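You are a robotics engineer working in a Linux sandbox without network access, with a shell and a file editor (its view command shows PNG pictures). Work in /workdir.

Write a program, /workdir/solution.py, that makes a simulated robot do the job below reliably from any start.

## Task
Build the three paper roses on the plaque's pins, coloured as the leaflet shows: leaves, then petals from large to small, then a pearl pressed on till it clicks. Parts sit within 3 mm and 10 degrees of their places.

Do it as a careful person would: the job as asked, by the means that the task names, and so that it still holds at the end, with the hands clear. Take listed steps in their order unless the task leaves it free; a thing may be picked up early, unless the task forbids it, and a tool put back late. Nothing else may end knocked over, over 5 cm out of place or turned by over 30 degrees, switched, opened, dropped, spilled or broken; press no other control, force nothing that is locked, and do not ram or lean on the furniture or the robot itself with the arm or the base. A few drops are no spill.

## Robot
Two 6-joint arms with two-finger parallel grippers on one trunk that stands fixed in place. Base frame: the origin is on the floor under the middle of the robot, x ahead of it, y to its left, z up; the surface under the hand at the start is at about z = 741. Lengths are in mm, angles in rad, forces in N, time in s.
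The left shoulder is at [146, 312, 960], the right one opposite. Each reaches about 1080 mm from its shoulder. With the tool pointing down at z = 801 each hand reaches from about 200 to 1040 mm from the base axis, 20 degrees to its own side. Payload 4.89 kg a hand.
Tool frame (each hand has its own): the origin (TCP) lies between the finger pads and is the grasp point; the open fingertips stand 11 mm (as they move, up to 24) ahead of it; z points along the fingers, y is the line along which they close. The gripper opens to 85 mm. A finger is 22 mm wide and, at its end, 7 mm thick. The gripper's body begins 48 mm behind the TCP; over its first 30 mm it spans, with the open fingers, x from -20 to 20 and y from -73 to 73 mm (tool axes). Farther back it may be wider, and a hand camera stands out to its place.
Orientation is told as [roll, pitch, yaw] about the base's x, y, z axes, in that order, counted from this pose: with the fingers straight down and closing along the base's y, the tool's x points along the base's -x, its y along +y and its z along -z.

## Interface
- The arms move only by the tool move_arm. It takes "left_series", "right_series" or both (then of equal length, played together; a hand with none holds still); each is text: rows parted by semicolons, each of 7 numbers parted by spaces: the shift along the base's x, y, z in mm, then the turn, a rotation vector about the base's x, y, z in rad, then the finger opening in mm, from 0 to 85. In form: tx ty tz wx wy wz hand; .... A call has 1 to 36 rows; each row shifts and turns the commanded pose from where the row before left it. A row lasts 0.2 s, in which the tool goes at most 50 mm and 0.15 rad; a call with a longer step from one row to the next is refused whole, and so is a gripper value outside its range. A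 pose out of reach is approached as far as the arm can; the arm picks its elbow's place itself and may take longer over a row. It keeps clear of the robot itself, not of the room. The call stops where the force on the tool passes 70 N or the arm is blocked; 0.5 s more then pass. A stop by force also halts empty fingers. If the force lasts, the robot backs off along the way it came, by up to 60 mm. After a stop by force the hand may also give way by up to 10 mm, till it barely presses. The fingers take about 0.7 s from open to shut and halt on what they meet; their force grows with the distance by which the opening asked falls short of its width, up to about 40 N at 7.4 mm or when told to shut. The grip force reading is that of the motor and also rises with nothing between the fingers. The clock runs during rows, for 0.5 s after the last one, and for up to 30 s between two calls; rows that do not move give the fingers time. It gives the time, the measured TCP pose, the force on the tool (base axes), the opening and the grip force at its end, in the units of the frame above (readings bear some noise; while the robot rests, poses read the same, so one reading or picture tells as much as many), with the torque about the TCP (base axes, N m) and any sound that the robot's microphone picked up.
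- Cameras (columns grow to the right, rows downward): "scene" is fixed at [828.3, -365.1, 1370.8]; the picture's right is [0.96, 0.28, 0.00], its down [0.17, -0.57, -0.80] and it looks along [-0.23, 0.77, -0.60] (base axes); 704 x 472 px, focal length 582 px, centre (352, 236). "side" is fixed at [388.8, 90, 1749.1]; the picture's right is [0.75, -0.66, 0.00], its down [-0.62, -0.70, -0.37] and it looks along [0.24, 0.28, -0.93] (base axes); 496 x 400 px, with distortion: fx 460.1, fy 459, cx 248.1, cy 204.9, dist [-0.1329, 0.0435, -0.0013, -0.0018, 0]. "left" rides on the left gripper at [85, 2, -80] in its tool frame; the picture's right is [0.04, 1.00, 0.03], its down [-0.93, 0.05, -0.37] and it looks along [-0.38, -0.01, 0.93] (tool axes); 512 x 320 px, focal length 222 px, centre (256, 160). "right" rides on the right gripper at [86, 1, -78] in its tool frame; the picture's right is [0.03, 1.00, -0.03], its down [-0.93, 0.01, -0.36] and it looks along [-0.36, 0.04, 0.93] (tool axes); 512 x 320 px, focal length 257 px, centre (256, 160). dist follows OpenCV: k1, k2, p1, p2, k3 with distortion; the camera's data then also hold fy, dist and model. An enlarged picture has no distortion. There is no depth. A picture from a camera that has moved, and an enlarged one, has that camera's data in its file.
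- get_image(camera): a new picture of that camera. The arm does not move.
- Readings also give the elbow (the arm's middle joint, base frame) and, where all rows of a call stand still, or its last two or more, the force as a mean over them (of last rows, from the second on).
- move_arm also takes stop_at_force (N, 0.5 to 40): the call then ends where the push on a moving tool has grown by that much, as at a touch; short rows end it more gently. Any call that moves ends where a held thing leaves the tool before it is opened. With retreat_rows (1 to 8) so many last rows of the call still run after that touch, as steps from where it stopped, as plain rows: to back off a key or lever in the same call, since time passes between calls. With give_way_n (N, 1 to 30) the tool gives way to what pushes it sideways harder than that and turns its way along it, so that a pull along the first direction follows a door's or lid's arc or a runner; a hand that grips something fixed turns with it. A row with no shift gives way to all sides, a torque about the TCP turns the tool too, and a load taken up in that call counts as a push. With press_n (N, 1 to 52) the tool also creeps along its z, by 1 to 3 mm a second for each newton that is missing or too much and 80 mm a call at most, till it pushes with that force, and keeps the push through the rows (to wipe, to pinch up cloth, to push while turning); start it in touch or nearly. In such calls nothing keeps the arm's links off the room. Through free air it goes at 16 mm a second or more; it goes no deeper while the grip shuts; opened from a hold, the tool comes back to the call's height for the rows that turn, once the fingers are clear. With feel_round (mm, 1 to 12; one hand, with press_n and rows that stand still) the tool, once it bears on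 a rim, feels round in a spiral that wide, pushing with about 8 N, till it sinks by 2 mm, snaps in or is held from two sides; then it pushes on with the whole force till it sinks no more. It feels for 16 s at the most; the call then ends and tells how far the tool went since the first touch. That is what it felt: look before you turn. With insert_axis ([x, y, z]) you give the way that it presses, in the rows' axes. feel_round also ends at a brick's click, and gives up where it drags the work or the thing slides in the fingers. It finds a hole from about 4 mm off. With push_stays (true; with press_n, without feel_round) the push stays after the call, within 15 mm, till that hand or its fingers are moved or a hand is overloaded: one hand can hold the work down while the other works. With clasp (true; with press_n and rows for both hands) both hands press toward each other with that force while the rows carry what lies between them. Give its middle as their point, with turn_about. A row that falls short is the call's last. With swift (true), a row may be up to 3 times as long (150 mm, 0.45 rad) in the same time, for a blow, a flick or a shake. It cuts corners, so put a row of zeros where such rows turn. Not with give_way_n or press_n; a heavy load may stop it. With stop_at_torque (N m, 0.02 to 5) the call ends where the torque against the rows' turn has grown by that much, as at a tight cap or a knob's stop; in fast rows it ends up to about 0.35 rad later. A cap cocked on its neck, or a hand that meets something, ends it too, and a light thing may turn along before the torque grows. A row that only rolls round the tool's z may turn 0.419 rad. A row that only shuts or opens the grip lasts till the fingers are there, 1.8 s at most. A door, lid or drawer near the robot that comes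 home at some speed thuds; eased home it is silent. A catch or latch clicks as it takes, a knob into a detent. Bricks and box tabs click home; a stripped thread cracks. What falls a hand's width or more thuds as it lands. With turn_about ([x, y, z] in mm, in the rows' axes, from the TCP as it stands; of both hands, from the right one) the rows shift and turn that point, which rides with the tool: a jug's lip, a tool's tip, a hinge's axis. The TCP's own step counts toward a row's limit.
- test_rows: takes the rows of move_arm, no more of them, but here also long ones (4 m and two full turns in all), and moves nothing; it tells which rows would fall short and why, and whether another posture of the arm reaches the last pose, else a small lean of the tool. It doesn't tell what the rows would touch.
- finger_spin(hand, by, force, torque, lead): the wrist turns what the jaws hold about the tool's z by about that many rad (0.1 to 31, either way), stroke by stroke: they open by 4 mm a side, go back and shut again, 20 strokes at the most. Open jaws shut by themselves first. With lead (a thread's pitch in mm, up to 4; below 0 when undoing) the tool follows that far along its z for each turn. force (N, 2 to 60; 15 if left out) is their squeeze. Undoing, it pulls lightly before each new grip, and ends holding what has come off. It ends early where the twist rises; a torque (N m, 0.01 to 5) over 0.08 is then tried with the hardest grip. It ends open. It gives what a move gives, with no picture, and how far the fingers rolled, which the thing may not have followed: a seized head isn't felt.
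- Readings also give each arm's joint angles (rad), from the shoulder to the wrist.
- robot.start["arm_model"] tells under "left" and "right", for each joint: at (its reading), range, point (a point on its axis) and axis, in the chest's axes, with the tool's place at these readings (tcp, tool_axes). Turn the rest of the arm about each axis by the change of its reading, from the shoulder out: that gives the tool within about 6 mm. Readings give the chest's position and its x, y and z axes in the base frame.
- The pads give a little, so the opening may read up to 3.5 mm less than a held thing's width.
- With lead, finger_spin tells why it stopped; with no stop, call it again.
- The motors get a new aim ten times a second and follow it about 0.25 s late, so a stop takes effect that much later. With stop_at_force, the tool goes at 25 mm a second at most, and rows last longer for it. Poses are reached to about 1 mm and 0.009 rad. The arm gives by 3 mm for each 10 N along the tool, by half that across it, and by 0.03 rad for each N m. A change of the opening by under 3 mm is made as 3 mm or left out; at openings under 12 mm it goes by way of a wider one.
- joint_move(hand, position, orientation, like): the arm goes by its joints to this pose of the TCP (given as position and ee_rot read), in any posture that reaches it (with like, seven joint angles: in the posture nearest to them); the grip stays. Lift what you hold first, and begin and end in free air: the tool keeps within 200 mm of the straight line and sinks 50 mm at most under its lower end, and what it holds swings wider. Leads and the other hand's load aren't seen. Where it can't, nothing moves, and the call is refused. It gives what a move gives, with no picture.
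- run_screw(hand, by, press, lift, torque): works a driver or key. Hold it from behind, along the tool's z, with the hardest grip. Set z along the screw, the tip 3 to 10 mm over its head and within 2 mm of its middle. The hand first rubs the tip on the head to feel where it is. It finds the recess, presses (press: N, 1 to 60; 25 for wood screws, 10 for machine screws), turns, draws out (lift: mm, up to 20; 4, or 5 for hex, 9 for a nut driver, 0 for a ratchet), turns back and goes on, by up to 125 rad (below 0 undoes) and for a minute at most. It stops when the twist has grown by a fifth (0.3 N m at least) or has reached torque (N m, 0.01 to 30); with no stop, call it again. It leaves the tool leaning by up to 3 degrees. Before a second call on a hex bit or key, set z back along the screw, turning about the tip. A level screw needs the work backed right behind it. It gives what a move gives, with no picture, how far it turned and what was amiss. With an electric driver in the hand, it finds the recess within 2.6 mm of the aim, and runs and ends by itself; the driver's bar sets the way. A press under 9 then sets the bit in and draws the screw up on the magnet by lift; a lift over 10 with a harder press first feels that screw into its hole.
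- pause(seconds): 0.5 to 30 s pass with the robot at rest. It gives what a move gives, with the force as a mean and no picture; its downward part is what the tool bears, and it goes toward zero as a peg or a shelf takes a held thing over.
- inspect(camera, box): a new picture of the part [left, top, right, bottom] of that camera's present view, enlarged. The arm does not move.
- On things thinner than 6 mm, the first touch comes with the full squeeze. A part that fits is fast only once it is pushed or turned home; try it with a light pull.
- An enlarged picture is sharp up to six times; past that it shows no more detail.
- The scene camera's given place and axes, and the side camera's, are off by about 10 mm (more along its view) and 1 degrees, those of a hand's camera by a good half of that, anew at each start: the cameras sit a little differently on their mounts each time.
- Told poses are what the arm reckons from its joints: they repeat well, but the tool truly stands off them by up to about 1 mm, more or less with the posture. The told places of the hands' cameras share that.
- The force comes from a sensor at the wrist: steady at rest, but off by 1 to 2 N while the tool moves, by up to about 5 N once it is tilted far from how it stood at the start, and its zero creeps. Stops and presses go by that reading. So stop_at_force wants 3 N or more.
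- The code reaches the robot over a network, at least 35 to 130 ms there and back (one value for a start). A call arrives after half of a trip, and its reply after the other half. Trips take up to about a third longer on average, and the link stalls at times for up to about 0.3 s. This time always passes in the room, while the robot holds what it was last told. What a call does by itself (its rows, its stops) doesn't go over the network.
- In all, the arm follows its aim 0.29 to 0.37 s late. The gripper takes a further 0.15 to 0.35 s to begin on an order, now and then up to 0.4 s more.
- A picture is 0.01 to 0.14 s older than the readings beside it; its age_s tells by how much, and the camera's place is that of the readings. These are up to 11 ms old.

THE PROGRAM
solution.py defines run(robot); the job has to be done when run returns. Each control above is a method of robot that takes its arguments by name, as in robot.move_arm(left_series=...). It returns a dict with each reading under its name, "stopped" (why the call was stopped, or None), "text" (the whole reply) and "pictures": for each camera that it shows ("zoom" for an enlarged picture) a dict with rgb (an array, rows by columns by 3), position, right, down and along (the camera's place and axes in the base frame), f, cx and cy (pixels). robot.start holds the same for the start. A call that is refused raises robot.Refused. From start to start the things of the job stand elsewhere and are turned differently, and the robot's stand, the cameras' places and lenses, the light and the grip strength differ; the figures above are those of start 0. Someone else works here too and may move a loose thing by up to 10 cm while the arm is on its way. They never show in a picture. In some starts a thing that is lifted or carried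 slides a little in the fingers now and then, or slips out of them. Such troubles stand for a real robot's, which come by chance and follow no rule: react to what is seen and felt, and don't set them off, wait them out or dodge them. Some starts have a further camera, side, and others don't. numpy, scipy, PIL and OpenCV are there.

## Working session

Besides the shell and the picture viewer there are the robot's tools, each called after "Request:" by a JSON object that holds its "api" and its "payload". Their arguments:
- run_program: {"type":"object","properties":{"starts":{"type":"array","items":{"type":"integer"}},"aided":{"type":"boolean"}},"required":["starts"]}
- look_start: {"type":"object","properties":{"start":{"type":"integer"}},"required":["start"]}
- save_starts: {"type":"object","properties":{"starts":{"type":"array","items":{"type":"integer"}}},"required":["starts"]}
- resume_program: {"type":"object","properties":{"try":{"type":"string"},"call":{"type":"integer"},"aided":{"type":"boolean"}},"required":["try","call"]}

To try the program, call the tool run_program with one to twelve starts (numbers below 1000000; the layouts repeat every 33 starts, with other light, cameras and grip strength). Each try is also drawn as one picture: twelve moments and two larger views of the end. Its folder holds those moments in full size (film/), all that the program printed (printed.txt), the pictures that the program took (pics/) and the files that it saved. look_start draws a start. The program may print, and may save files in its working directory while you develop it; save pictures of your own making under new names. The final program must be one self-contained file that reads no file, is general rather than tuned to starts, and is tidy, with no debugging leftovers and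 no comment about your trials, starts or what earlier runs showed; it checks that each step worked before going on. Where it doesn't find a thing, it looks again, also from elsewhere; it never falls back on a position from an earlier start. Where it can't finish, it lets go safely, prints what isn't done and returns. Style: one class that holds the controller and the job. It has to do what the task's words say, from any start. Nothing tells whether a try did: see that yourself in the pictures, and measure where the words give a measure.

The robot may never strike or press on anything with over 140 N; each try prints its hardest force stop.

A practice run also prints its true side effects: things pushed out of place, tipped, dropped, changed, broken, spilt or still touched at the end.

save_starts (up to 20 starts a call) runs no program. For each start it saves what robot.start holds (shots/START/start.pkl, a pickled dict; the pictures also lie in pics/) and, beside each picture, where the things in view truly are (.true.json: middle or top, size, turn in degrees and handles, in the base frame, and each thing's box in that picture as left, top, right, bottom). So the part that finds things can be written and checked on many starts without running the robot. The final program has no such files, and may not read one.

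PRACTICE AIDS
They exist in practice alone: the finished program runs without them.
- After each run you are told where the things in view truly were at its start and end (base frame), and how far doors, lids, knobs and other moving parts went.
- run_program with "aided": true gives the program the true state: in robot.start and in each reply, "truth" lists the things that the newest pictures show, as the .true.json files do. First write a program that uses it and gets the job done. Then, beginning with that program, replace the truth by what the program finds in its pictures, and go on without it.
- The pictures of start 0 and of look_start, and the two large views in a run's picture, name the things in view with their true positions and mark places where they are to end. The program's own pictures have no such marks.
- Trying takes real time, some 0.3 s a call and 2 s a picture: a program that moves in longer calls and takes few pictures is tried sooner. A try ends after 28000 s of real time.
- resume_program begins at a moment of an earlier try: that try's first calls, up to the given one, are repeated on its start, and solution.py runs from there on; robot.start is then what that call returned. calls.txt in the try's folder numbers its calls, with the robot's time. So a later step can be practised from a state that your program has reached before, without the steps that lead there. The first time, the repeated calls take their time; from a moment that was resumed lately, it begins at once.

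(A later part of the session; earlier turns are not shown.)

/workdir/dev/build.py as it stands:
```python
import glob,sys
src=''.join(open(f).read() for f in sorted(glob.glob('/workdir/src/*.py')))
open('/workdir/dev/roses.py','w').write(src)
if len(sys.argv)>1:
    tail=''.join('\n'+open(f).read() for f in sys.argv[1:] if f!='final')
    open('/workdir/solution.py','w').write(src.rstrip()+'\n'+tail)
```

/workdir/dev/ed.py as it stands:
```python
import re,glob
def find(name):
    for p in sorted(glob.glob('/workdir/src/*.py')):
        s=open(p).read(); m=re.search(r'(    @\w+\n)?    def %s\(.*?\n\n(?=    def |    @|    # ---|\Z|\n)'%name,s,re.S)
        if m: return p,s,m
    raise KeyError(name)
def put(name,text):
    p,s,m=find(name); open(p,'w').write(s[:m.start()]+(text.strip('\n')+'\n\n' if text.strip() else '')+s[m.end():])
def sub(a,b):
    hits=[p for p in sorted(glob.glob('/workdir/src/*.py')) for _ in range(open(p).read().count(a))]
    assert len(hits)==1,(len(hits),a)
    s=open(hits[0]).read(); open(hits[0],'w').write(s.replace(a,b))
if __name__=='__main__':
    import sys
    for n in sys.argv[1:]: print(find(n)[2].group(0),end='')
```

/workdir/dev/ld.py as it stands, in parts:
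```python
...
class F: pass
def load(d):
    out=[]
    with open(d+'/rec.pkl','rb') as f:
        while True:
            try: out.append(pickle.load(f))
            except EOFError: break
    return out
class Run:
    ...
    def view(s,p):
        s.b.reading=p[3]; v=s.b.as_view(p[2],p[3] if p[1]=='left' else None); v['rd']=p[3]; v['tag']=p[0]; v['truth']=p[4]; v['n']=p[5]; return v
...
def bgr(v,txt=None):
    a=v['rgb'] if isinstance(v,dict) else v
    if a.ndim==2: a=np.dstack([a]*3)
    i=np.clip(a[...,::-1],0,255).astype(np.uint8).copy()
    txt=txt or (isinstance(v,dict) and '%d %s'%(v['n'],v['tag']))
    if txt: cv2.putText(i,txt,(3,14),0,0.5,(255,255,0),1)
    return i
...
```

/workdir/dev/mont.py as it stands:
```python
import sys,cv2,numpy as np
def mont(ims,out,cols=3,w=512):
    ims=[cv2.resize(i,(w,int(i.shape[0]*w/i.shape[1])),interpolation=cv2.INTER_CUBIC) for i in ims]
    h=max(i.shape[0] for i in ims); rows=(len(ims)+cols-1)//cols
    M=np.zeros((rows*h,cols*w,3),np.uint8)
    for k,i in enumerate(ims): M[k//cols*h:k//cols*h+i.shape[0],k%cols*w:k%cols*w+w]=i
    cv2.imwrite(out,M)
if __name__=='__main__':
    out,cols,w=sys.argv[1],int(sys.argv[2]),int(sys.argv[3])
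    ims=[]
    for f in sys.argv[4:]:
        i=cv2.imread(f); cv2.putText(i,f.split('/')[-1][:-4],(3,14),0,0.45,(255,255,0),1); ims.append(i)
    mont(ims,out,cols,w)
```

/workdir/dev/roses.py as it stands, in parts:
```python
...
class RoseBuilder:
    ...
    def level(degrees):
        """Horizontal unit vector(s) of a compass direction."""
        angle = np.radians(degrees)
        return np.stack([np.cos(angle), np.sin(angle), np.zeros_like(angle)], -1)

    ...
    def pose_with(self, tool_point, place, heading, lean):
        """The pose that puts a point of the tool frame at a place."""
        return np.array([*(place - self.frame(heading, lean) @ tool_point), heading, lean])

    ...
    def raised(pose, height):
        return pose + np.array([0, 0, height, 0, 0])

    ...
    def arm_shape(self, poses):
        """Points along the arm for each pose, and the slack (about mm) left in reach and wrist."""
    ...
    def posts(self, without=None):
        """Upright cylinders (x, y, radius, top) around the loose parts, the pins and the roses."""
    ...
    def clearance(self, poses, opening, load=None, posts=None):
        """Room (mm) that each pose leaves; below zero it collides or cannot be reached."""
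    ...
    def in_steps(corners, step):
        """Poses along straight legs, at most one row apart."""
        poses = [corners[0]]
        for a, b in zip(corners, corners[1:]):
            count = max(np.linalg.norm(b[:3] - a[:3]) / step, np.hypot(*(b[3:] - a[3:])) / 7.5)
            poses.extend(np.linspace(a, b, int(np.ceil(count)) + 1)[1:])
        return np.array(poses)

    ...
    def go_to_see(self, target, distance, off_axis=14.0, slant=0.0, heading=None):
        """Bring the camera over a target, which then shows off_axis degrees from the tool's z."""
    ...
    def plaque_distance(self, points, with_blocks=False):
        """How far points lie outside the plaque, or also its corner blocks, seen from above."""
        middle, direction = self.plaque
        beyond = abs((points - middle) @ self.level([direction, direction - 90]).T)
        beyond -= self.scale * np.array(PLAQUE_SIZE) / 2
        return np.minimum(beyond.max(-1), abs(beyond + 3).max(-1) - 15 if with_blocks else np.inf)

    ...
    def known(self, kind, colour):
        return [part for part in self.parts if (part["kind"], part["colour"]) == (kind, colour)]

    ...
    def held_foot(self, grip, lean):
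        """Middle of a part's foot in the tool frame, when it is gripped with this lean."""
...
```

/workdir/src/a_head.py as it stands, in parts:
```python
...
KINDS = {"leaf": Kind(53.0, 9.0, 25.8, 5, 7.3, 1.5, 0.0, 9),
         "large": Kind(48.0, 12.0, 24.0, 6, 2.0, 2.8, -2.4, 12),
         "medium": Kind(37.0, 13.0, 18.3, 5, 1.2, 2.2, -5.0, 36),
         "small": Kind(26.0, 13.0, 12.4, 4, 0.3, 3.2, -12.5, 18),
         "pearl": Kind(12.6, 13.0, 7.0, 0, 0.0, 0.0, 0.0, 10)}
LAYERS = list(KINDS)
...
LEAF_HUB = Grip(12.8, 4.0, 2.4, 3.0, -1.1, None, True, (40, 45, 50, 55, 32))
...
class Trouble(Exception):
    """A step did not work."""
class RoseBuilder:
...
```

Request:
{"api": "run_program", "payload": {"starts": [43,16,17,19,20,29], "aided": true}}

```text
start 43: the program ran to its end; ended at 917 s after 610 calls; force stops 0; side effects: none; picture: runs/028_start43/film.png
truly, at the start (base frame, mm): leaf ring middle [937.0, 428.0, 743.0], turned -150.0 degrees; leaf ring middle [908.0, 194.0, 743.0], turned 79.0 degrees; leaf ring middle [860.0, 12.0, 743.0], turned -65.0 degrees; large petal cup middle [580.0, 102.0, 745.0], turned 19.0 degrees; large petal cup middle [771.0, 424.0, 745.0], turned -35.0 degrees; large petal cup middle [702.0, 37.0, 745.0], turned 79.0 degrees; medium petal cup middle [983.0, 203.0, 745.0], turned -175.0 degrees; medium petal cup middle [572.0, 292.0, 745.0], turned 149.0 degrees; medium petal cup middle [664.0, 301.0, 745.0], turned -173.0 degrees; small petal cup middle [1054.0, 394.0, 745.0], turned 40.0 degrees; small petal cup middle [476.0, 41.0, 745.0], turned -92.0 degrees; small petal cup middle [956.0, 306.0, 745.0], turned 172.0 degrees; pearl stud middle [854.0, 69.0, 745.0], turned 106.0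 degrees; pearl stud middle [833.0, 151.0, 745.0], turned 145.0 degrees; pearl stud middle [916.0, 81.0, 745.0], turned 123.0 degrees; street lamp middle [675.0, -121.0, 787.0], turned -124.0 degrees
truly, at the end (base frame, mm): leaf ring middle [743.0, 158.0, 755.0], turned -171.0 degrees; leaf ring middle [766.0, 302.0, 755.0], turned 41.0 degrees; leaf ring middle [755.0, 230.0, 755.0], turned -32.0 degrees; large petal cup middle [767.0, 302.0, 762.0], turned 22.0 degrees; large petal cup middle [754.0, 231.0, 762.0], turned -41.0 degrees; large petal cup middle [743.0, 158.0, 762.0], turned 140.0 degrees; medium petal cup middle [767.0, 303.0, 768.0], turned -172.0 degrees; medium petal cup middle [755.0, 231.0, 768.0], turned -171.0 degrees; medium petal cup middle [743.0, 159.0, 768.0], turned -173.0 degrees; small petal cup middle [767.0, 303.0, 774.0], turned 78.0 degrees; small petal cup middle [755.0, 230.0, 774.0], turned -102.0 degrees; small petal cup middle [743.0, 159.0, 774.0], turned 172.0 degrees; pearl stud middle [755.0, 230.0, 783.0], turned 45.0 degrees; pearl stud middle [767.0, 302.0, 783.0], turned 82.0 degrees; pearl stud middle [743.0, 158.0, 783.0], turned 92.0 degrees; door plaque middle [745.0, 232.0, 760.0], turned -99.0 degrees
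all three roses are built
spin [0, -4, -5, 1, -2, -1, -1, 0, -2, -3, -3, 1] tilt 0

start 16: the program ran to its end; ended at 997 s after 617 calls; force stops 0; side effects: none; picture: runs/028_start16/film.png
truly, at the start (base frame, mm): leaf ring middle [1013.0, 319.0, 735.0], turned 80.0 degrees; leaf ring middle [975.0, 113.0, 735.0], turned -137.0 degrees; leaf ring middle [893.0, 62.0, 735.0], turned 19.0 degrees; large petal cup middle [787.0, 325.0, 737.0], turned 6.0 degrees; large petal cup middle [860.0, 276.0, 737.0], turned 55.0 degrees; large petal cup middle [597.0, -4.0, 737.0], turned 6.0 degrees; medium petal cup middle [900.0, -83.0, 737.0], turned -172.0 degrees; medium petal cup middle [901.0, 339.0, 737.0], turned 119.0 degrees; medium petal cup middle [928.0, 179.0, 737.0], turned -147.0 degrees; small petal cup middle [612.0, 262.0, 737.0], turned 178.0 degrees; small petal cup middle [867.0, -37.0, 737.0], turned 28.0 degrees; small petal cup middle [647.0, 175.0, 737.0], turned -107.0 degrees; pearl stud middle [907.0, -142.0, 737.0], turned 161.0 degrees; pearl stud middle [1024.0, 213.0, 737.0], turned -120.0 degrees; pearl stud middle [740.0, -45.0, 737.0], turned 151.0 degrees; street lamp middle [633.0, -203.0, 782.0], turned -139.0 degrees
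truly, at the end (base frame, mm): leaf ring middle [737.0, 52.0, 747.0], turned 112.0 degrees; leaf ring middle [753.0, 122.0, 747.0], turned -99.0 degrees; leaf ring middle [770.0, 193.0, 747.0], turned 43.0 degrees; large petal cup middle [770.0, 193.0, 754.0], turned 18.0 degrees; large petal cup middle [754.0, 123.0, 754.0], turned 77.0 degrees; large petal cup middle [738.0, 52.0, 754.0], turned 17.0 degrees; medium petal cup middle [770.0, 194.0, 760.0], turned -103.0 degrees; medium petal cup middle [754.0, 123.0, 760.0], turned 113.0 degrees; medium petal cup middle [738.0, 52.0, 760.0], turned -175.0 degrees; small petal cup middle [770.0, 194.0, 766.0], turned 172.0 degrees; small petal cup middle [754.0, 122.0, 766.0], turned 81.0 degrees; small petal cup middle [738.0, 52.0, 766.0], turned -99.0 degrees; pearl stud middle [738.0, 51.0, 775.0], turned 80.0 degrees; pearl stud middle [770.0, 193.0, 775.0], turned 91.0 degrees; pearl stud middle [754.0, 122.0, 775.0], turned 122.0 degrees; door plaque middle [744.0, 124.0, 752.0], turned -103.0 degrees
pink rose, pearl: the part is no longer where it was seen
all three roses are built
spin [-1, 4, 2, 1, 0, 0, 0, 0, 0, 5, 4, 4] tilt 0

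start 17: the program ran to its end; ended at 914 s after 590 calls; force stops 0; side effects: none; picture: runs/028_start17/film.png
truly, at the start (base frame, mm): leaf ring middle [749.0, -69.0, 735.0], turned 142.0 degrees; leaf ring middle [907.0, 327.0, 735.0], turned -9.0 degrees; leaf ring middle [863.0, -161.0, 735.0], turned 74.0 degrees; large petal cup middle [875.0, 164.0, 736.0], turned -132.0 degrees; large petal cup middle [519.0, 90.0, 736.0], turned 117.0 degrees; large petal cup middle [780.0, 430.0, 736.0], turned 15.0 degrees; medium petal cup middle [570.0, 367.0, 736.0], turned 91.0 degrees; medium petal cup middle [609.0, 130.0, 736.0], turned 135.0 degrees; medium petal cup middle [669.0, 360.0, 736.0], turned -118.0 degrees; small petal cup middle [812.0, 232.0, 737.0], turned 91.0 degrees; small petal cup middle [771.0, 324.0, 737.0], turned 7.0 degrees; small petal cup middle [937.0, 179.0, 737.0], turned 73.0 degrees; pearl stud middle [920.0, 6.0, 736.0], turned 12.0 degrees; pearl stud middle [623.0, 67.0, 736.0], turned -85.0 degrees; pearl stud middle [791.0, -38.0, 736.0], turned 54.0 degrees; short shop wall middle [650.0, -177.0, 778.0], turned -103.0 degrees
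truly, at the end (base frame, mm): leaf ring middle [728.0, 165.0, 746.0], turned -164.0 degrees; leaf ring middle [744.0, 236.0, 746.0], turned -26.0 degrees; leaf ring middle [712.0, 96.0, 746.0], turned 44.0 degrees; large petal cup middle [745.0, 236.0, 753.0], turned -102.0 degrees; large petal cup middle [729.0, 165.0, 753.0], turned 136.0 degrees; large petal cup middle [712.0, 95.0, 753.0], turned 14.0 degrees; medium petal cup middle [745.0, 236.0, 759.0], turned 111.0 degrees; medium petal cup middle [728.0, 166.0, 759.0], turned 114.0 degrees; medium petal cup middle [712.0, 95.0, 759.0], turned -104.0 degrees; small petal cup middle [745.0, 236.0, 765.0], turned 69.0 degrees; small petal cup middle [728.0, 166.0, 765.0], turned -17.0 degrees; small petal cup middle [712.0, 95.0, 765.0], turned 73.0 degrees; pearl stud middle [712.0, 95.0, 774.0], turned 70.0 degrees; pearl stud middle [745.0, 236.0, 774.0], turned 117.0 degrees; pearl stud middle [728.0, 166.0, 774.0], turned 57.0 degrees; door plaque middle [719.0, 168.0, 751.0], turned -103.0 degrees
purple rose, medium: the part is no longer where it was seen
all three roses are built
spin [11, 5, 3, 1, -1, -3, -2, 1, -1, -8, -4, -4] tilt 0

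start 19: the program ran to its end; ended at 878 s after 616 calls; force stops 0; side effects: none; picture: runs/028_start19/film.png
truly, at the start (base frame, mm): leaf ring middle [956.0, 359.0, 740.0], turned -8.0 degrees; leaf ring middle [918.0, -119.0, 740.0], turned 67.0 degrees; leaf ring middle [578.0, 0.0, 740.0], turned 13.0 degrees; large petal cup middle [800.0, 323.0, 742.0], turned 66.0 degrees; large petal cup middle [947.0, 270.0, 742.0], turned -179.0 degrees; large petal cup middle [669.0, 132.0, 742.0], turned 98.0 degrees; medium petal cup middle [654.0, 20.0, 742.0], turned 32.0 degrees; medium petal cup middle [959.0, -37.0, 742.0], turned 50.0 degrees; medium petal cup middle [791.0, -92.0, 742.0], turned 129.0 degrees; small petal cup middle [872.0, 327.0, 742.0], turned -106.0 degrees; small petal cup middle [568.0, 71.0, 742.0], turned -57.0 degrees; small petal cup middle [875.0, 61.0, 742.0], turned 84.0 degrees; pearl stud middle [979.0, 134.0, 742.0], turned 128.0 degrees; pearl stud middle [1042.0, 223.0, 742.0], turned -115.0 degrees; pearl stud middle [920.0, 166.0, 742.0], turned -15.0 degrees; shop sign middle [733.0, -198.0, 757.0], turned -118.0 degrees
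truly, at the end (base frame, mm): leaf ring middle [836.0, 219.0, 752.0], turned -27.0 degrees; leaf ring middle [802.0, 76.0, 752.0], turned 106.0 degrees; leaf ring middle [819.0, 148.0, 752.0], turned 41.0 degrees; large petal cup middle [836.0, 219.0, 759.0], turned 76.0 degrees; large petal cup middle [819.0, 148.0, 759.0], turned -163.0 degrees; large petal cup middle [802.0, 77.0, 759.0], turned 79.0 degrees; medium petal cup middle [836.0, 220.0, 765.0], turned 41.0 degrees; medium petal cup middle [819.0, 148.0, 765.0], turned 112.0 degrees; medium petal cup middle [802.0, 77.0, 765.0], turned -173.0 degrees; small petal cup middle [836.0, 220.0, 771.0], turned -109.0 degrees; small petal cup middle [819.0, 148.0, 771.0], turned -106.0 degrees; small petal cup middle [802.0, 77.0, 771.0], turned 75.0 degrees; pearl stud middle [819.0, 148.0, 780.0], turned 56.0 degrees; pearl stud middle [802.0, 77.0, 780.0], turned 91.0 degrees; pearl stud middle [836.0, 219.0, 780.0], turned 39.0 degrees; door plaque middle [809.0, 150.0, 757.0], turned -103.0 degrees
yellow rose, large: the part is not in the fingers
all three roses are built
spin [4, -7, 0, -1, 0, 2, 0, -1, 2, -6, -3, -2] tilt 0

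start 20: the program ran to its end; ended at 1090 s after 690 calls; force stops 0; side effects: none; picture: runs/028_start20/film.png
truly, at the start (base frame, mm): leaf ring middle [760.0, 324.0, 736.0], turned 99.0 degrees; leaf ring middle [628.0, 303.0, 736.0], turned -96.0 degrees; leaf ring middle [889.0, -149.0, 736.0], turned 63.0 degrees; large petal cup middle [509.0, -21.0, 738.0], turned -90.0 degrees; large petal cup middle [785.0, -31.0, 738.0], turned -134.0 degrees; large petal cup middle [509.0, 275.0, 738.0], turned -117.0 degrees; medium petal cup middle [903.0, 87.0, 738.0], turned 107.0 degrees; medium petal cup middle [896.0, 333.0, 738.0], turned 129.0 degrees; medium petal cup middle [861.0, 288.0, 738.0], turned -168.0 degrees; small petal cup middle [867.0, 208.0, 738.0], turned -136.0 degrees; small petal cup middle [682.0, -78.0, 738.0], turned -30.0 degrees; small petal cup middle [623.0, 125.0, 738.0], turned -71.0 degrees; pearl stud middle [856.0, 392.0, 738.0], turned -18.0 degrees; pearl stud middle [1038.0, 265.0, 738.0], turned 58.0 degrees; pearl stud middle [905.0, -32.0, 738.0], turned 64.0 degrees; short shop wall middle [682.0, -178.0, 777.0], turned -86.0 degrees
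truly, at the end (base frame, mm): leaf ring middle [776.0, 233.0, 748.0], turned 111.0 degrees; leaf ring middle [762.0, 160.0, 748.0], turned -98.0 degrees; leaf ring middle [747.0, 87.0, 748.0], turned 117.0 degrees; large petal cup middle [776.0, 233.0, 755.0], turned -103.0 degrees; large petal cup middle [761.0, 160.0, 755.0], turned -105.0 degrees; large petal cup middle [747.0, 88.0, 755.0], turned -103.0 degrees; medium petal cup middle [777.0, 233.0, 761.0], turned 114.0 degrees; medium petal cup middle [762.0, 160.0, 761.0], turned 114.0 degrees; medium petal cup middle [747.0, 88.0, 761.0], turned -173.0 degrees; small petal cup middle [776.0, 233.0, 767.0], turned -97.0 degrees; small petal cup middle [763.0, 160.0, 767.0], turned -13.0 degrees; small petal cup middle [748.0, 88.0, 767.0], turned -97.0 degrees; pearl stud middle [777.0, 233.0, 777.0], turned 78.0 degrees; pearl stud middle [747.0, 87.0, 777.0], turned 78.0 degrees; pearl stud middle [762.0, 160.0, 777.0], turned 34.0 degrees; door plaque middle [752.0, 162.0, 753.0], turned -101.0 degrees
purple rose, leaf: no free way for the arm
purple rose, leaf: no free way for the arm
purple rose, leaf: no free way for the arm
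purple rose, leaf: no free way for the arm
purple rose, leaf: no free way for the arm
purple rose, leaf: no free way for the arm
purple rose, pearl: the part is no longer where it was seen
all three roses are built
spin [-4, 3, 2, -2, -4, -2, -1, -1, 0, 4, -2, 4] tilt 0

start 29: the program ran to its end; ended at 859 s after 585 calls; force stops 0; side effects: none; picture: runs/028_start29/film.png
truly, at the start (base frame, mm): leaf ring middle [953.0, 432.0, 745.0], turned 151.0 degrees; leaf ring middle [841.0, 486.0, 745.0], turned 49.0 degrees; leaf ring middle [833.0, 37.0, 745.0], turned 74.0 degrees; large petal cup middle [1007.0, 389.0, 746.0], turned 48.0 degrees; large petal cup middle [937.0, 215.0, 746.0], turned 11.0 degrees; large petal cup middle [897.0, 370.0, 746.0], turned -103.0 degrees; medium petal cup middle [630.0, 404.0, 746.0], turned -30.0 degrees; medium petal cup middle [878.0, 288.0, 746.0], turned -16.0 degrees; medium petal cup middle [610.0, 310.0, 746.0], turned 23.0 degrees; small petal cup middle [819.0, 554.0, 747.0], turned -60.0 degrees; small petal cup middle [716.0, 529.0, 747.0], turned -109.0 degrees; small petal cup middle [770.0, 102.0, 747.0], turned -8.0 degrees; pearl stud middle [884.0, 109.0, 746.0], turned 81.0 degrees; pearl stud middle [868.0, 146.0, 746.0], turned -26.0 degrees; pearl stud middle [704.0, 122.0, 746.0], turned -134.0 degrees; street lamp middle [606.0, -91.0, 790.0], turned -109.0 degrees
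truly, at the end (base frame, mm): leaf ring middle [796.0, 304.0, 756.0], turned -174.0 degrees; leaf ring middle [812.0, 373.0, 756.0], turned 42.0 degrees; leaf ring middle [780.0, 233.0, 756.0], turned 123.0 degrees; large petal cup middle [812.0, 373.0, 763.0], turned 77.0 degrees; large petal cup middle [796.0, 303.0, 763.0], turned 19.0 degrees; large petal cup middle [779.0, 234.0, 763.0], turned -103.0 degrees; medium petal cup middle [813.0, 373.0, 769.0], turned -31.0 degrees; medium petal cup middle [796.0, 304.0, 769.0], turned -28.0 degrees; medium petal cup middle [780.0, 234.0, 769.0], turned 42.0 degrees; small petal cup middle [812.0, 373.0, 775.0], turned -105.0 degrees; small petal cup middle [796.0, 303.0, 775.0], turned -93.0 degrees; small petal cup middle [780.0, 234.0, 775.0], turned 85.0 degrees; pearl stud middle [780.0, 234.0, 784.0], turned 72.0 degrees; pearl stud middle [812.0, 373.0, 784.0], turned 45.0 degrees; pearl stud middle [796.0, 303.0, 784.0], turned 67.0 degrees; door plaque middle [787.0, 305.0, 761.0], turned -103.0 degrees
pink rose, leaf: the part is no longer where it was seen
all three roses are built
spin [1, 1, 10, 0, 2, 0, 0, 3, 1, -2, 10, 8] tilt 0
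```

```bash
cd /workdir && grep -n -B14 -A14 "TROUBLE" runs/028_start19/log.txt | cut -c1-190 | head -50; echo; grep -n -B6 -A6 "TROUBLE no free" runs/028_start20/log.txt | cut -c1-190 | head -40; grep -n "choose_grip {leaf" runs/028_start20/log.txt | cut -c1-150
```

```text
135-185 thread 0 -> None 
136-187 seat_error 0 1 82.54 -> -0.44 TRUE large [-0.4 0.2 -0.7] yaw 76.0 tilt 0 | 14 14 13 13 37 59 60 47 11 9 8 8 6 3 2 6 12 11 10 2 0 4 4
137-187 add_layer 0 -> None 
138-===== 187 1 large
139-189 scan [948.1 269.2 736.2] 70 -> None 11
140-190 examine {large yellow [947.1 270.0 736.2] 0.00} -> True TRUE large [-0.1 0.0 -0.2] yaw -179.0 tilt 0 | 99 93
141-190 choose_grip {large yellow [947.1 270.0 736.2] 0.00} G48/10 arr arr -> [942.3 265.6 761.2 42.0 35.0] 
142-192 examine {large yellow [947.0 269.7 736.2] 2.00} -> True TRUE large [-0.0 0.3 -0.2] yaw -179.0 tilt 0 | 96 86
143-193 set_fingers 58.28 -> 58.30 58.3 0.0N
144-194 settle [947.0 269.7 756.2] 0.80 -> None err [0.3 -0.3 0.3]
145-195 lower 736.19 -> False err -0.40
146-196 set_fingers 45.68 -> 45.60 45.6 0.0N
147-197 set_fingers 51.28 -> 51.70 51.7 0.0N
148-198 set_fingers 44.68 -> 44.50 44.5 0.1N
149:198 pick TROUBLE the part is not in the fingers
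150-199 set_fingers 48.50 -> 48.50 48.5 0.0N
151-203 examine {small pink [872.8 327.2 736.2] 78.00} -> True TRUE small [-0.8 -0.2 -0.2] yaw -106.0 tilt 0 | 89 75
152-203 scan [942.5 265.4 830.7] -> None 11
153-205 seat_error 1 1 40.00 -> None TRUE leaf  [0.5 0.2 -7.7] yaw 41.0 tilt 0 | 18 57 58 58 18 11 11 10 8 4 4 6 6 6 4 10 10 10 7 1 8 17 17
154-207 seat_error 1 1 100.00 -> None TRUE leaf  [0.5 0.2 -7.7] yaw 41.0 tilt 0 | 22 52 60 54 13 8 8 8 7 4 3 4 5 5 5 9 12 11 9 3 4 2 3
155-209 seat_error 1 1 -40.00 -> None TRUE leaf  [0.5 0.2 -7.7] yaw 41.0 tilt 0 | 17 33 56 55 54 12 7 6 6 5 3 2 3 3 4 7 12 12 12 5 0 3 6
156-209 add_layer 1 -> None 
157-===== 209 1 large
158-212 examine {small pink [873.2 327.3 736.2] 78.00} -> True TRUE small [-1.2 -0.3 -0.2] yaw -106.0 tilt 0 | 87 79
159-212 scan [997.1 299.0 736.2] 70 -> None 11
160-213 examine {large yellow [997.5 299.0 736.2] 4.00} -> True TRUE large [-0.5 -0.0 -0.2] yaw -176.0 tilt 0 | 93 97
161-213 choose_grip {large yellow [997.5 299.0 736.2] 4.00} G48/10 arr arr -> [994.1 293.5 761.2 58.0 35.0] 
162-215 examine {large yellow [996.9 298.5 736.2] 4.00} -> True TRUE large [0.1 0.5 -0.2] yaw -176.0 tilt 0 | 96 88
163-216 set_fingers 58.28 -> 58.30 58.3 0.1N
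--
368-441 lower 772.73 -> False err 0.26
369-442 lower 771.89 4 3 -> False err 0.81
370-443 set_fingers 20.30 -> 21.30 21.3 0.1N
371-444 thread 0 -> None 
372-446 seat_error 0 4 59.86 -> 1.22 TRUE pearl [-0.6 0.3 3.6] yaw 39.0 tilt 0 | 15 20 22 23 21 22 61 59 52 14 15
373-447 set_fingers 0 -> 0.00 0.0 30.1N
374-449 settle [835.6 218.7 803.3] 1.00 -> None err [0.0 -0.0 -0.5]
375-450 lower 785.99 -> True err 5.11
376-457    !!  ['heard: snap'] [-1.8, 0.7, 19.0] 0.0
377-458 press_pearl 0 -> True 
378-458 add_layer 0 -> None 
379-===== 458 1 pearl
380-460 scan [978.9 133.1 736.2] 70 -> None 2
381-461 examine {pearl white [979.1 134.0 736.2] 308.00} -> True TRUE pearl [-0.1 0.0 -0.2] yaw 128.0 tilt 88 | 33 82 86
382:461 choose_grip TROUBLE no room for the hand
383-461 choose_grip {pearl white [979.1 134.0 736.2] 308.00} G13/15 arr arr -> [975.6 138.1 762.5 310.0 20.0] 
384-464 examine {pearl white [978.8 133.6 736.2] 306.00} -> True TRUE pearl [0.2 0.4 -0.2] yaw 128.0 tilt 88 | 34 68 72
385-465 set_fingers 27.67 -> 27.90 27.9 0.1N
386-466 settle [978.8 133.6 756.2] 0.80 -> None err [0.2 0.1 0.4]
387-467 lower 738.69 -> False err -1.02

89-143 seat_error 1 0 65.67 -> -1.33 TRUE leaf  [-0.0 -0.2 -1.6] yaw -98.0 tilt 0 | 16 15 17 17 60 64 66 33 10 10 10 10 9 3 3 4 6 7 7 8 12 12 10 4 4 3 0
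90-143 add_layer 1 -> None 
91-===== 143 2 leaf
92-145 scan [888.0 -148.3 731.7] 70 -> None 13
93-146 examine {leaf green [888.5 -148.2 731.7] 62.00} -> True TRUE leaf  [0.5 -0.8 -1.7] yaw 63.0 tilt 0 | 80 88
94-146 choose_grip {leaf green [888.5 -148.2 731.7] 62.00} G13/4 arr arr -> [887.9 -138.0 758.6 273.5 50.0] 
95:146 pick TROUBLE no free way for the arm
96-147 set_fingers 22.50 -> 22.40 22.4 0.1N
97-149 scan [809.5 -136.8 995.2] -> None 13
98-151 seat_error 2 0 -10.00 -> None TRUE leaf  [14.5 72.9 -1.6] yaw -98.0 tilt 0 | 0 10 16 16 15 5 4 6 6 6 4 2 1 2 3 3 5 5 5 6 12 16 16 3 -1 6 6
99-153 seat_error 2 0 60.00 -> None TRUE leaf  [14.5 72.9 -1.6] yaw -98.0 tilt 0 | 1 10 16 15 14 7 5 6 5 5 3 1 2 2 3 4 5 5 5 6 14 15 14 3 -1 2 2
100-155 seat_error 2 0 -60.00 -> None TRUE leaf  [14.5 72.9 -1.6] yaw -98.0 tilt 0 | 0 8 16 16 13 4 3 6 6 6 4 2 1 2 2 3 5 5 5 5 11 14 14 3 -1 6 6
101-155 add_layer 2 -> None 
102-===== 155 2 leaf
103-157 scan [887.9 -148.7 731.7] 70 -> None 13
104-158 examine {leaf green [888.2 -148.5 731.7] 62.00} -> True TRUE leaf  [0.8 -0.5 -1.7] yaw 63.0 tilt 0 | 80 88
105-158 choose_grip {leaf green [888.2 -148.5 731.7] 62.00} G13/4 arr arr -> [887.5 -138.3 758.6 273.5 50.0] 
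106:158 pick TROUBLE no free way for the arm
107-159 set_fingers 26.40 -> 26.40 26.4 0.0N
108-161 scan [808.4 -136.8 995.6] -> None 13
109-163 seat_error 2 0 -10.00 -> None TRUE leaf  [14.5 72.9 -1.6] yaw -98.0 tilt 0 | 2 11 17 17 12 3 4 6 6 5 3 1 2 3 3 3 5 6 5 6 13 15 14 2 -1 6 6
110-165 seat_error 2 0 60.00 -> None TRUE leaf  [14.5 72.9 -1.6] yaw -98.0 tilt 0 | 2 15 17 16 15 7 4 6 6 6 2 2 2 2 2 4 6 6 5 8 15 14 14 2 -1 1 2
111-167 seat_error 2 0 -60.00 -> None TRUE leaf  [14.5 72.9 -1.6] yaw -98.0 tilt 0 | 0 8 16 16 14 4 4 6 6 6 5 2 1 2 3 3 5 6 5 5 10 16 15 7 0 5 6
112-167 add_layer 2 -> None 
113-===== 167 2 leaf
114-169 scan [888.2 -148.0 731.7] 70 -> None 13
115-170 examine {leaf green [888.3 -148.4 731.7] 62.00} -> True TRUE leaf  [0.7 -0.6 -1.7] yaw 63.0 tilt 0 | 80 87
116-170 choose_grip {leaf green [888.3 -148.4 731.7] 62.00} G13/4 arr arr -> [887.6 -138.2 758.6 273.5 50.0] 
117:170 pick TROUBLE no free way for the arm
118-171 set_fingers 30.40 -> 30.40 30.4 0.1N
119-173 scan [809.1 -136.0 995.6] -> None 13
120-175 seat_error 2 0 -10.00 -> None TRUE leaf  [14.5 72.9 -1.6] yaw -98.0 tilt 0 | 2 10 16 16 10 4 4 6 6 6 3 2 1 2 2 3 6 6 5 6 14 16 15 2 -1 6 6
121-177 seat_error 2 0 60.00 -> None TRUE leaf  [14.5 72.9 -1.6] yaw -98.0 tilt 0 | 1 9 16 16 15 7 4 6 5 5 3 1 1 1 2 3 5 5 5 6 14 15 14 5 0 1 1
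122-179 seat_error 2 0 -60.00 -> None TRUE leaf  [14.5 72.9 -1.6] yaw -98.0 tilt 0 | 2 13 17 16 13 4 4 6 6 6 3 2 2 3 2 4 6 6 5 6 16 16 15 3 -1 6 6
123-179 add_layer 2 -> None 
124-===== 179 2 leaf
125-181 scan [888.2 -148.6 731.7] 70 -> None 13
126-182 examine {leaf green [888.5 -148.6 731.7] 62.00} -> True TRUE leaf  [0.5 -0.4 -1.7] yaw 63.0 tilt 0 | 83 88
127-182 choose_grip {leaf green [888.5 -148.6 731.7] 62.00} G13/4 arr arr -> [887.9 -138.4 758.6 273.5 50.0] 
128:182 pick TROUBLE no free way for the arm
46:95 choose_grip {leaf green [758.8 323.7 731.7] 26.00} G13/4 arr arr -> [756.4 318.3 760.2 66.5 40.0] 
70:121 choose_grip {leaf green [627.1 302.9 731.7] 46.00} G13/4 arr arr -> [625.0 297.5 760.2 68.5 40.0] 
94:146 choose_grip {leaf green [888.5 -148.2 731.7] 62.00} G13/4 arr arr -> [887.9 -138.0 758.6 273.5 50.0] 
105:158 choose_grip {leaf green [888.2 -148.5 731.7] 62.00} G13/4 arr arr -> [887.5 -138.3 758.6 273.5 50.0] 
116:170 choose_grip {leaf green [888.3 -148.4 731.7] 62.00} G13/4 arr arr -> [887.6 -138.2 758.6 273.5 50.0] 
127:182 choose_grip {leaf green [888.5 -148.6 731.7] 62.00} G13/4 arr arr -> [887.9 -138.4 758.6 273.5 50.0] 
138:194 choose_grip {leaf green [888.1 -148.6 731.7] 62.00} G13/4 arr arr -> [887.5 -138.4 758.6 273.5 50.0] 
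404:498 choose_grip {leaf green [888.5 -148.4 731.7] 62.00} G13/4 arr arr -> [887.7 -136.2 757.5 273.5 55.0] 
415:510 choose_grip {leaf green [888.2 -148.5 731.7] 62.00} G13/4 arr arr -> [887.5 -136.3 757.5 273.5 55.0] 
```

```bash
cd /workdir && cat > /tmp/t4.py <<'E'
import sys; sys.path.insert(0,'/workdir/dev')
from ld import *
R=Run('/workdir/runs/028_start20'); b=R.b; b.__dict__.update(pickle.load(open(R.d+'/state155.pkl','rb')))
p=b.known('leaf','green')[0]; print(p, b.plaque, b.leaflet); print([round((f@np.r_[p['place'],1]).max()) for f in b.solids])
g=LEAF_HUB; S=b.solids
H=range(-20,420,20); print(np.array(H))
for lean in (0,15,25,32,40,50,55):
    P=np.array([b.pose_with(b.held_foot(g,lean),p['place'],h,lean) for h in H]); print(lean,'reach',b.arm_shape(P)[1].round().astype(int))
    print('   all  ',b.clearance(P,17,posts=b.posts(p)).round().astype(int))
P=np.array([887.9,-138.0,758.6,273.5,50.0])
for l in (0,32,60,100,150,200,250):
    o=[]
    for s in S: b.solids=[s]; o.append(b.clearance(b.raised(P,l),66,posts=b.posts(p))[0].round())
    print(l,np.array(o))
b.solids=S
v=[R.view(q) for q in R.pics if q[5] in (145,)]
mont([bgr(v[0]),bgr(np.float32(R.rec[0][3]['pictures']['scene']['rgb']))],'/tmp/m.png',2,640)
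E
python3 /tmp/t4.py
```

```text
{'kind': 'leaf', 'colour': 'green', 'place': array([ 887.9 , -148.7 ,  731.71]), 'score': np.float32(0.60924697)} (array([751.57, 161.88, 743.55]), np.float64(78.73435389105671)) (array([1022.36,   65.36,  731.71]), array([-0.2 , -0.98,  0.  ]), array([ 0.49, -0.1 ,  0.87]), np.float64(451.7377069799405))
[579, 70, 178, 362, 47, 181]
[-20   0  20  40  60  80 100 120 140 160 180 200 220 240 260 280 300 320 340 360 380 400]
0 reach [-103 -101  -98  -95  -90  -86  -83  -80  -79  -79  -81  -84  -88  -92  -96 -100 -102 -103 -103 -101  -98  -95]
   all   [-103 -101  -98  -95  -90  -86  -83  -80  -79  -79  -81  -84  -88  -92  -96 -100 -102 -103 -103 -101  -98  -95]
15 reach [ -38  -46  -60  -77  -97 -117 -134 -147 -153 -152 -143 -128 -109  -88  -69  -52  -41  -36  -38  -46  -60  -77]
   all   [ -38  -46  -60  -77  -97 -117 -134 -147 -153 -152 -143 -128 -109  -88  -69  -52  -41  -36  -38  -46  -60  -77]
25 reach [  -1  -15  -39  -69 -104 -139 -170 -192 -203 -201 -186 -160 -126  -88  -53  -24   -6    2  -28  -28  -39  -69]
   all   [  -5  -15  -39  -69 -104 -139 -170 -192 -203 -201 -186 -160 -126  -88  -53  -24  -13  -11  -28  -28  -39  -69]
32 reach [  -1    2  -27  -65 -109 -155 -195 -224 -238 -235 -216 -183 -138  -89  -44   -8   16   24  -28  -28  -28  -65]
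   all   [ -13  -23  -27  -65 -109 -155 -195 -224 -238 -235 -216 -183 -138  -89  -44   -9  -16  -17  -28  -28  -28  -65]
40 reach [  -3   17  -17  -62 -116 -174 -224 -260 -276 -273 -250 -209 -154  -92  -35    8   35   21  -28  -28  -28  -62]
   all   [ -25  -36  -38  -62 -116 -174 -224 -260 -276 -273 -250 -209 -154  -92  -35   -7  -20  -25  -28  -36  -38  -62]
50 reach [  -6   27  -13  -62 -126 -199 -261 -303 -322 -318 -291 -243 -176  -98  -28   20   49   15  -28  -28  -28  -62]
   all   [ -37  -44  -57  -62 -126 -199 -261 -303 -322 -318 -291 -243 -176  -98  -28   -2  -24  -32  -37  -44  -57  -62]
55 reach [  -8   28  -14  -64 -132 -212 -279 -323 -344 -339 -311 -260 -188 -103  -26   22   52   11  -28  -28  -28  -64]
   all   [ -44  -51  -68  -68 -132 -212 -279 -323 -344 -339 -311 -260 -188 -103  -26    0  -23  -36  -44  -51  -68  -68]
0 [ 6.  6.  6.  6. -2.  6.]
32 [9. 9. 9. 9. 3. 9.]
60 [10. 10. 10. 10. 10. 10.]
100 [10. 10. 10. 10. 10. 10.]
150 [8. 8. 8. 8. 8. 8.]
200 [2. 2. 2. 2. 2. 2.]
250 [-7. -7. -7. -7. -7. -7.]
```

View /tmp/m.png

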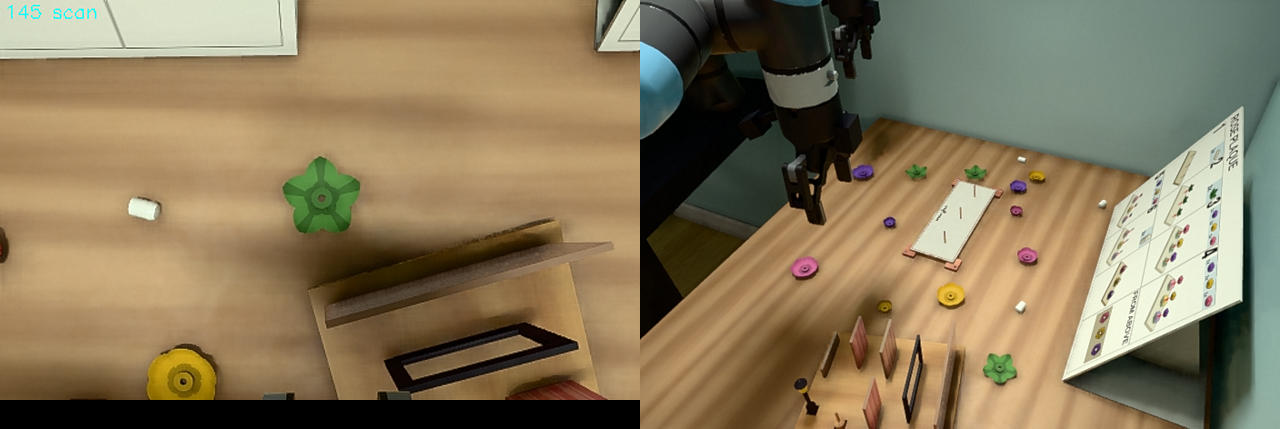

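```bash
cd /workdir && cat > /tmp/e.py <<'E'
import sys; sys.path.insert(0,'/workdir/dev')
from ed import *
put('route','''
    def detour(self, start, goal):
        """Corners of a random way up, over and down; it draws the hand in, where it turns freely."""
        wide = self.random.uniform(0.1, 1)
        inward = (self.base - (start + goal)[:3] / 2)[:2] * self.random.uniform(0, 0.55)
        aside = np.r_[wide * (inward + 110 * self.random.normal(size=2)), 0, 0, 0]
        top = max(start[2], goal[2]) + self.random.uniform(0, 220) * wide
        lifted = [self.raised(end, self.random.uniform(-0.3, 1.3, 1).clip(0, 1)[0] * (top - end[2]))
                  for end in (start, goal)]
        middle = []
        for share, turned in np.sort(self.random.uniform(-0.7, 1.7, (2, 2)).clip(0, 1), 0):
            corner = start + (goal - start) * [share, share, 0, turned, share] + aside
            corner[2] = top
            corner[4] *= 1 - wide * self.random.integers(2)
            middle.append(corner)
        return [start, lifted[0], *middle, lifted[1], goal]

    def route(self, goal, opening, load=None):
        """Corners of a free way from here to the goal."""
        start = self.pose
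        ends = self.clearance(np.array([start, goal]), opening, load)

        def free(corners):
            poses = self.in_steps(corners, 15)
            gone = np.r_[0, np.cumsum(np.linalg.norm(np.diff(poses, axis=0), axis=1))]
            needed = np.minimum(ends[0] - 1 + gone / 20, ends[1] - 1 + (gone[-1] - gone) / 20).clip(None, 6)
            return all(np.all(self.clearance(poses[::every], opening, load) >= needed[::every])
                       for every in (6, 1))

        def length(corners):
            return np.linalg.norm(np.diff(corners, axis=0) * [1, 1, 2, 1, 4], axis=1).sum()

        if free([start, goal]):
            return [start, goal]
        for _ in range(5):
            for corners in sorted((self.detour(start, goal) for _ in range(400)), key=length):
                if self.clearance(np.array(corners[2:4]), opening, load).min() > 0 and free(corners):
                    return corners
        raise Trouble("no free way for the arm")
''')
E
python3 /tmp/e.py; python3 dev/build.py; cat > dev/t_feas.py <<'E'
"""random part places: is there a grip, and a way to it and on to the pin?"""
import sys; sys.path.insert(0,'/workdir/dev')
from ld import *
import os
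from multiprocessing import Pool
class Got(Exception): pass
def one(d):
    r=F(); r.start=pickle.load(open(d+'/rec.pkl','rb'))[3]; b=RoseBuilder(r); b.__dict__.update(pickle.load(open(d+'/state.pkl','rb')))
    rng=np.random.default_rng(1); out=[]; tmax=0; n=0
    def travel(goal,load=None,step=0):
        nonlocal tmax
        t=time.time(); b.route(goal,b.opening,load); tmax=max(tmax,time.time()-t); b.pose=goal
    b.travel=travel
    def pick(part,grip,pose):
        b.opening=grip.width+grip.spare; travel(b.raised(pose,32)); b.held=dict(part=part,grip=grip,foot=b.held_foot(grip,pose[4]),lean=pose[4],heading=pose[3]); raise Got
    b.pick=pick
    P0=list(b.parts)
    for p0 in P0:
        for k in range(int(sys.argv[2])):
            p=dict(p0); p['turn']=rng.uniform(0,360); b.parts=[q for q in P0 if q is not p0]
            if k:
                p['place']=p['place']+b.level(rng.uniform(0,360))*rng.uniform(30,100); rad=KINDS[p['kind']].radius
                if b.plaque_distance(p['place'],True)<rad+5 or min((f@np.r_[p['place'],1]).max() for f in b.solids)<rad or min(np.linalg.norm(q['place']-p['place'])-KINDS[q['kind']].radius for q in b.parts)<rad+5: continue
            b.parts=[q for q in b.parts if LAYERS.index(q['kind'])>=LAYERS.index(p['kind'])]+[p]; n+=1
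            try:
                b.opening=30; b.go_to_see(p['place'],360,heading=70)
                (b.take_pearl if p['kind']=='pearl' else b.take_ring)(p)
            except Got: pass
            except Trouble as e: out.append('   %s %s %s %s %s pl%d'%('moved' if k else 'FIRST',p['kind'],p['place'][:2].round(),e,[round((f@np.r_[p['place'],1]).max()) for f in b.solids],b.plaque_distance(p['place'],True)))
    return '\n'.join(['%s n=%d tmax %.1f'%(d[-11:],n,tmax)]+out)
if __name__=='__main__':
    ds=[d for d in sorted(glob.glob('/workdir/runs/'+sys.argv[1])) if os.path.exists(d+'/state.pkl')]
    with Pool(os.cpu_count()) as p:
        for s in p.imap(one,ds): print(s)
E
nproc; time OMP_NUM_THREADS=1 python3 dev/t_feas.py '02[78]*' 6
```

```text
2
027_start10 n=67 tmax 0.3
   moved leaf [889. 436.] no room for the hand [76, 151, 270, 865, 463, 681] pl100
   FIRST pearl [1059.  335.] no room for the hand [149, -10, 85, 792, 458, 580] pl236
   moved pearl [1075.  408.] no room for the hand [74, 35, 82, 867, 529, 653] pl241
   moved small [990. 401.] no room for the hand [95, 59, 165, 847, 480, 646] pl157
027_start11 n=66 tmax 0.1
   moved leaf [474. 575.] no room for the hand [112, 366, 517, 828, 459, 726] pl82
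   FIRST medium [708. 664.] no room for the hand [54, 154, 274, 885, 526, 711] pl120
   moved medium [748. 655.] no room for the hand [69, 121, 236, 871, 515, 689] pl106
   moved medium [848. 646.] no room for the hand [91, 35, 137, 848, 503, 651] pl186
   moved pearl [794. 721.] no room for the hand [9, 109, 182, 930, 578, 738] pl165
027_start12 n=74 tmax 0.2
/027_start7 n=59 tmax 0.2
   FIRST small [910. 656.] no room for the hand [60, 104, 217, 881, 481, 661] pl117
   moved small [950. 647.] no room for the hand [69, 75, 177, 872, 483, 652] pl142
   moved small [987. 668.] no room for the hand [48, 98, 141, 894, 518, 673] pl178
   moved small [953. 574.] no room for the hand [141, 65, 172, 800, 420, 579] pl145
/027_start8 n=68 tmax 0.1
   moved leaf [652. 488.] no room for the hand [116, 241, 375, 824, 439, 654] pl58
   FIRST small [909. 544.] no room for the hand [65, 112, 116, 876, 485, 657] pl182
   moved small [991. 578.] no room for the hand [32, 144, 34, 908, 537, 691] pl264
   moved small [935. 596.] no room for the hand [13, 164, 89, 927, 537, 709] pl208
   moved leaf [592. 477.] no room for the hand [127, 293, 435, 813, 437, 667] pl48
/027_start9 n=53 tmax 0.5
   moved large [666. 452.] no room for the hand [81, 307, 450, 859, 534, 677] pl89
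   moved medium [676. 386.] no room for the hand [145, 291, 431, 795, 467, 623] pl25
   moved medium [897. 389.] no room for the hand [113, 101, 213, 827, 458, 614] pl97
028_start16 n=71 tmax 0.3
   moved small [672. 337.] no room for the hand [109, 340, 492, 831, 446, 745] pl66
   moved small [592. 320.] no room for the hand [143, 404, 565, 797, 429, 734] pl134
   moved large [775. 389.] no room for the hand [36, 264, 403, 904, 498, 789] pl139
   moved large [749. 322.] no room for the hand [107, 273, 413, 833, 431, 724] pl68
   moved leaf [978. 241.] no room for the hand [137, 65, 172, 804, 420, 630] pl146
   moved leaf [964. 327.] no room for the hand [55, 93, 205, 885, 472, 716] pl120
   FIRST medium [900. 340.] no room for the hand [56, 149, 270, 884, 449, 731] pl119
   moved medium [940. 331.] no room for the hand [57, 114, 229, 884, 457, 720] pl119
   moved medium [943. 259.] no room for the hand [126, 98, 210, 814, 408, 648] pl108
   moved pearl [1105.  247.] no room for the hand [103, 34, 50, 838, 514, 643] pl268
   moved pearl [ 903. -217.] no room for the hand [599, 40, 144, 341, 47, 175] pl174
028_start17 n=66 tmax 0.2
   FIRST small [771. 324.] no room for the hand [139, 229, 363, 803, 471, 661] pl39
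   moved small [811. 314.] no room for the hand [138, 195, 323, 804, 469, 651] pl39
   FIRST large [779. 431.] no room for the hand [32, 244, 380, 910, 579, 768] pl146
   moved leaf [928. 277.] no room for the hand [147, 89, 200, 794, 451, 614] pl122
028_start19 n=69 tmax 0.4
   moved large [752. 332.] no room for the hand [138, 323, 467, 804, 489, 731] pl41
   FIRST large [947. 270.] no room for the hand [153, 145, 263, 789, 468, 615] pl49
   moved large [986. 261.] no room for the hand [153, 110, 223, 789, 476, 606] pl89
   moved large [1023.  282.] no room for the hand [124, 83, 192, 818, 510, 627] pl120
   FIRST leaf [957. 359.] no room for the hand [65, 155, 274, 877, 552, 704] pl111
   moved small [893. 277.] no room for the hand [159, 192, 318, 783, 452, 634] pl17
028_start20 n=74 tmax 0.3
   moved leaf [711. 333.] no room for the hand [140, 305, 449, 800, 461, 694] pl32
   FIRST medium [859. 289.] no room for the hand [155, 171, 295, 786, 406, 605] pl23
   moved medium [899. 280.] no room for the hand [156, 136, 254, 784, 397, 593] pl64
   moved medium [976. 367.] no room for the hand [55, 86, 196, 885, 484, 680] pl123
   moved medium [920. 386.] no room for the hand [48, 137, 255, 892, 503, 699] pl125
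   moved leaf [ 898. -215.] no room for the hand [642, 73, 155, 299, 51, 115] pl213
028_start29 n=70 tmax 0.3
   moved small [772. 562.] no room for the hand [50, 310, 451, 888, 543, 739] pl125
   moved large [1091.  421.] no room for the hand [116, 54, 107, 821, 493, 611] pl214
   moved large [1035.  439.] no room for the hand [111, 61, 166, 826, 496, 616] pl155
   FIRST pearl [858. 394.] no room for the hand [195, 201, 326, 743, 404, 571] pl-6
028_start43 n=69 tmax 0.2
   moved leaf [903. 351.] no room for the hand [157, 121, 237, 783, 389, 588] pl79
   moved leaf [889. 437.] no room for the hand [74, 145, 264, 866, 455, 674] pl100
   FIRST small [1055.  395.] no room for the hand [88, 37, 94, 851, 506, 632] pl222
   moved small [1071.  468.] no room for the hand [13, 111, 90, 926, 577, 705] pl226
   moved small [1094.  386.] no room for the hand [91, 34, 53, 849, 519, 632] pl263
   moved small [1131.  407.] no room for the hand [64, 61, 20, 875, 556, 662] pl295
   moved small [990. 402.] no room for the hand [92, 54, 159, 847, 478, 639] pl157
real	1m56.938s
user	3m33.760s
sys	0m14.272s
```

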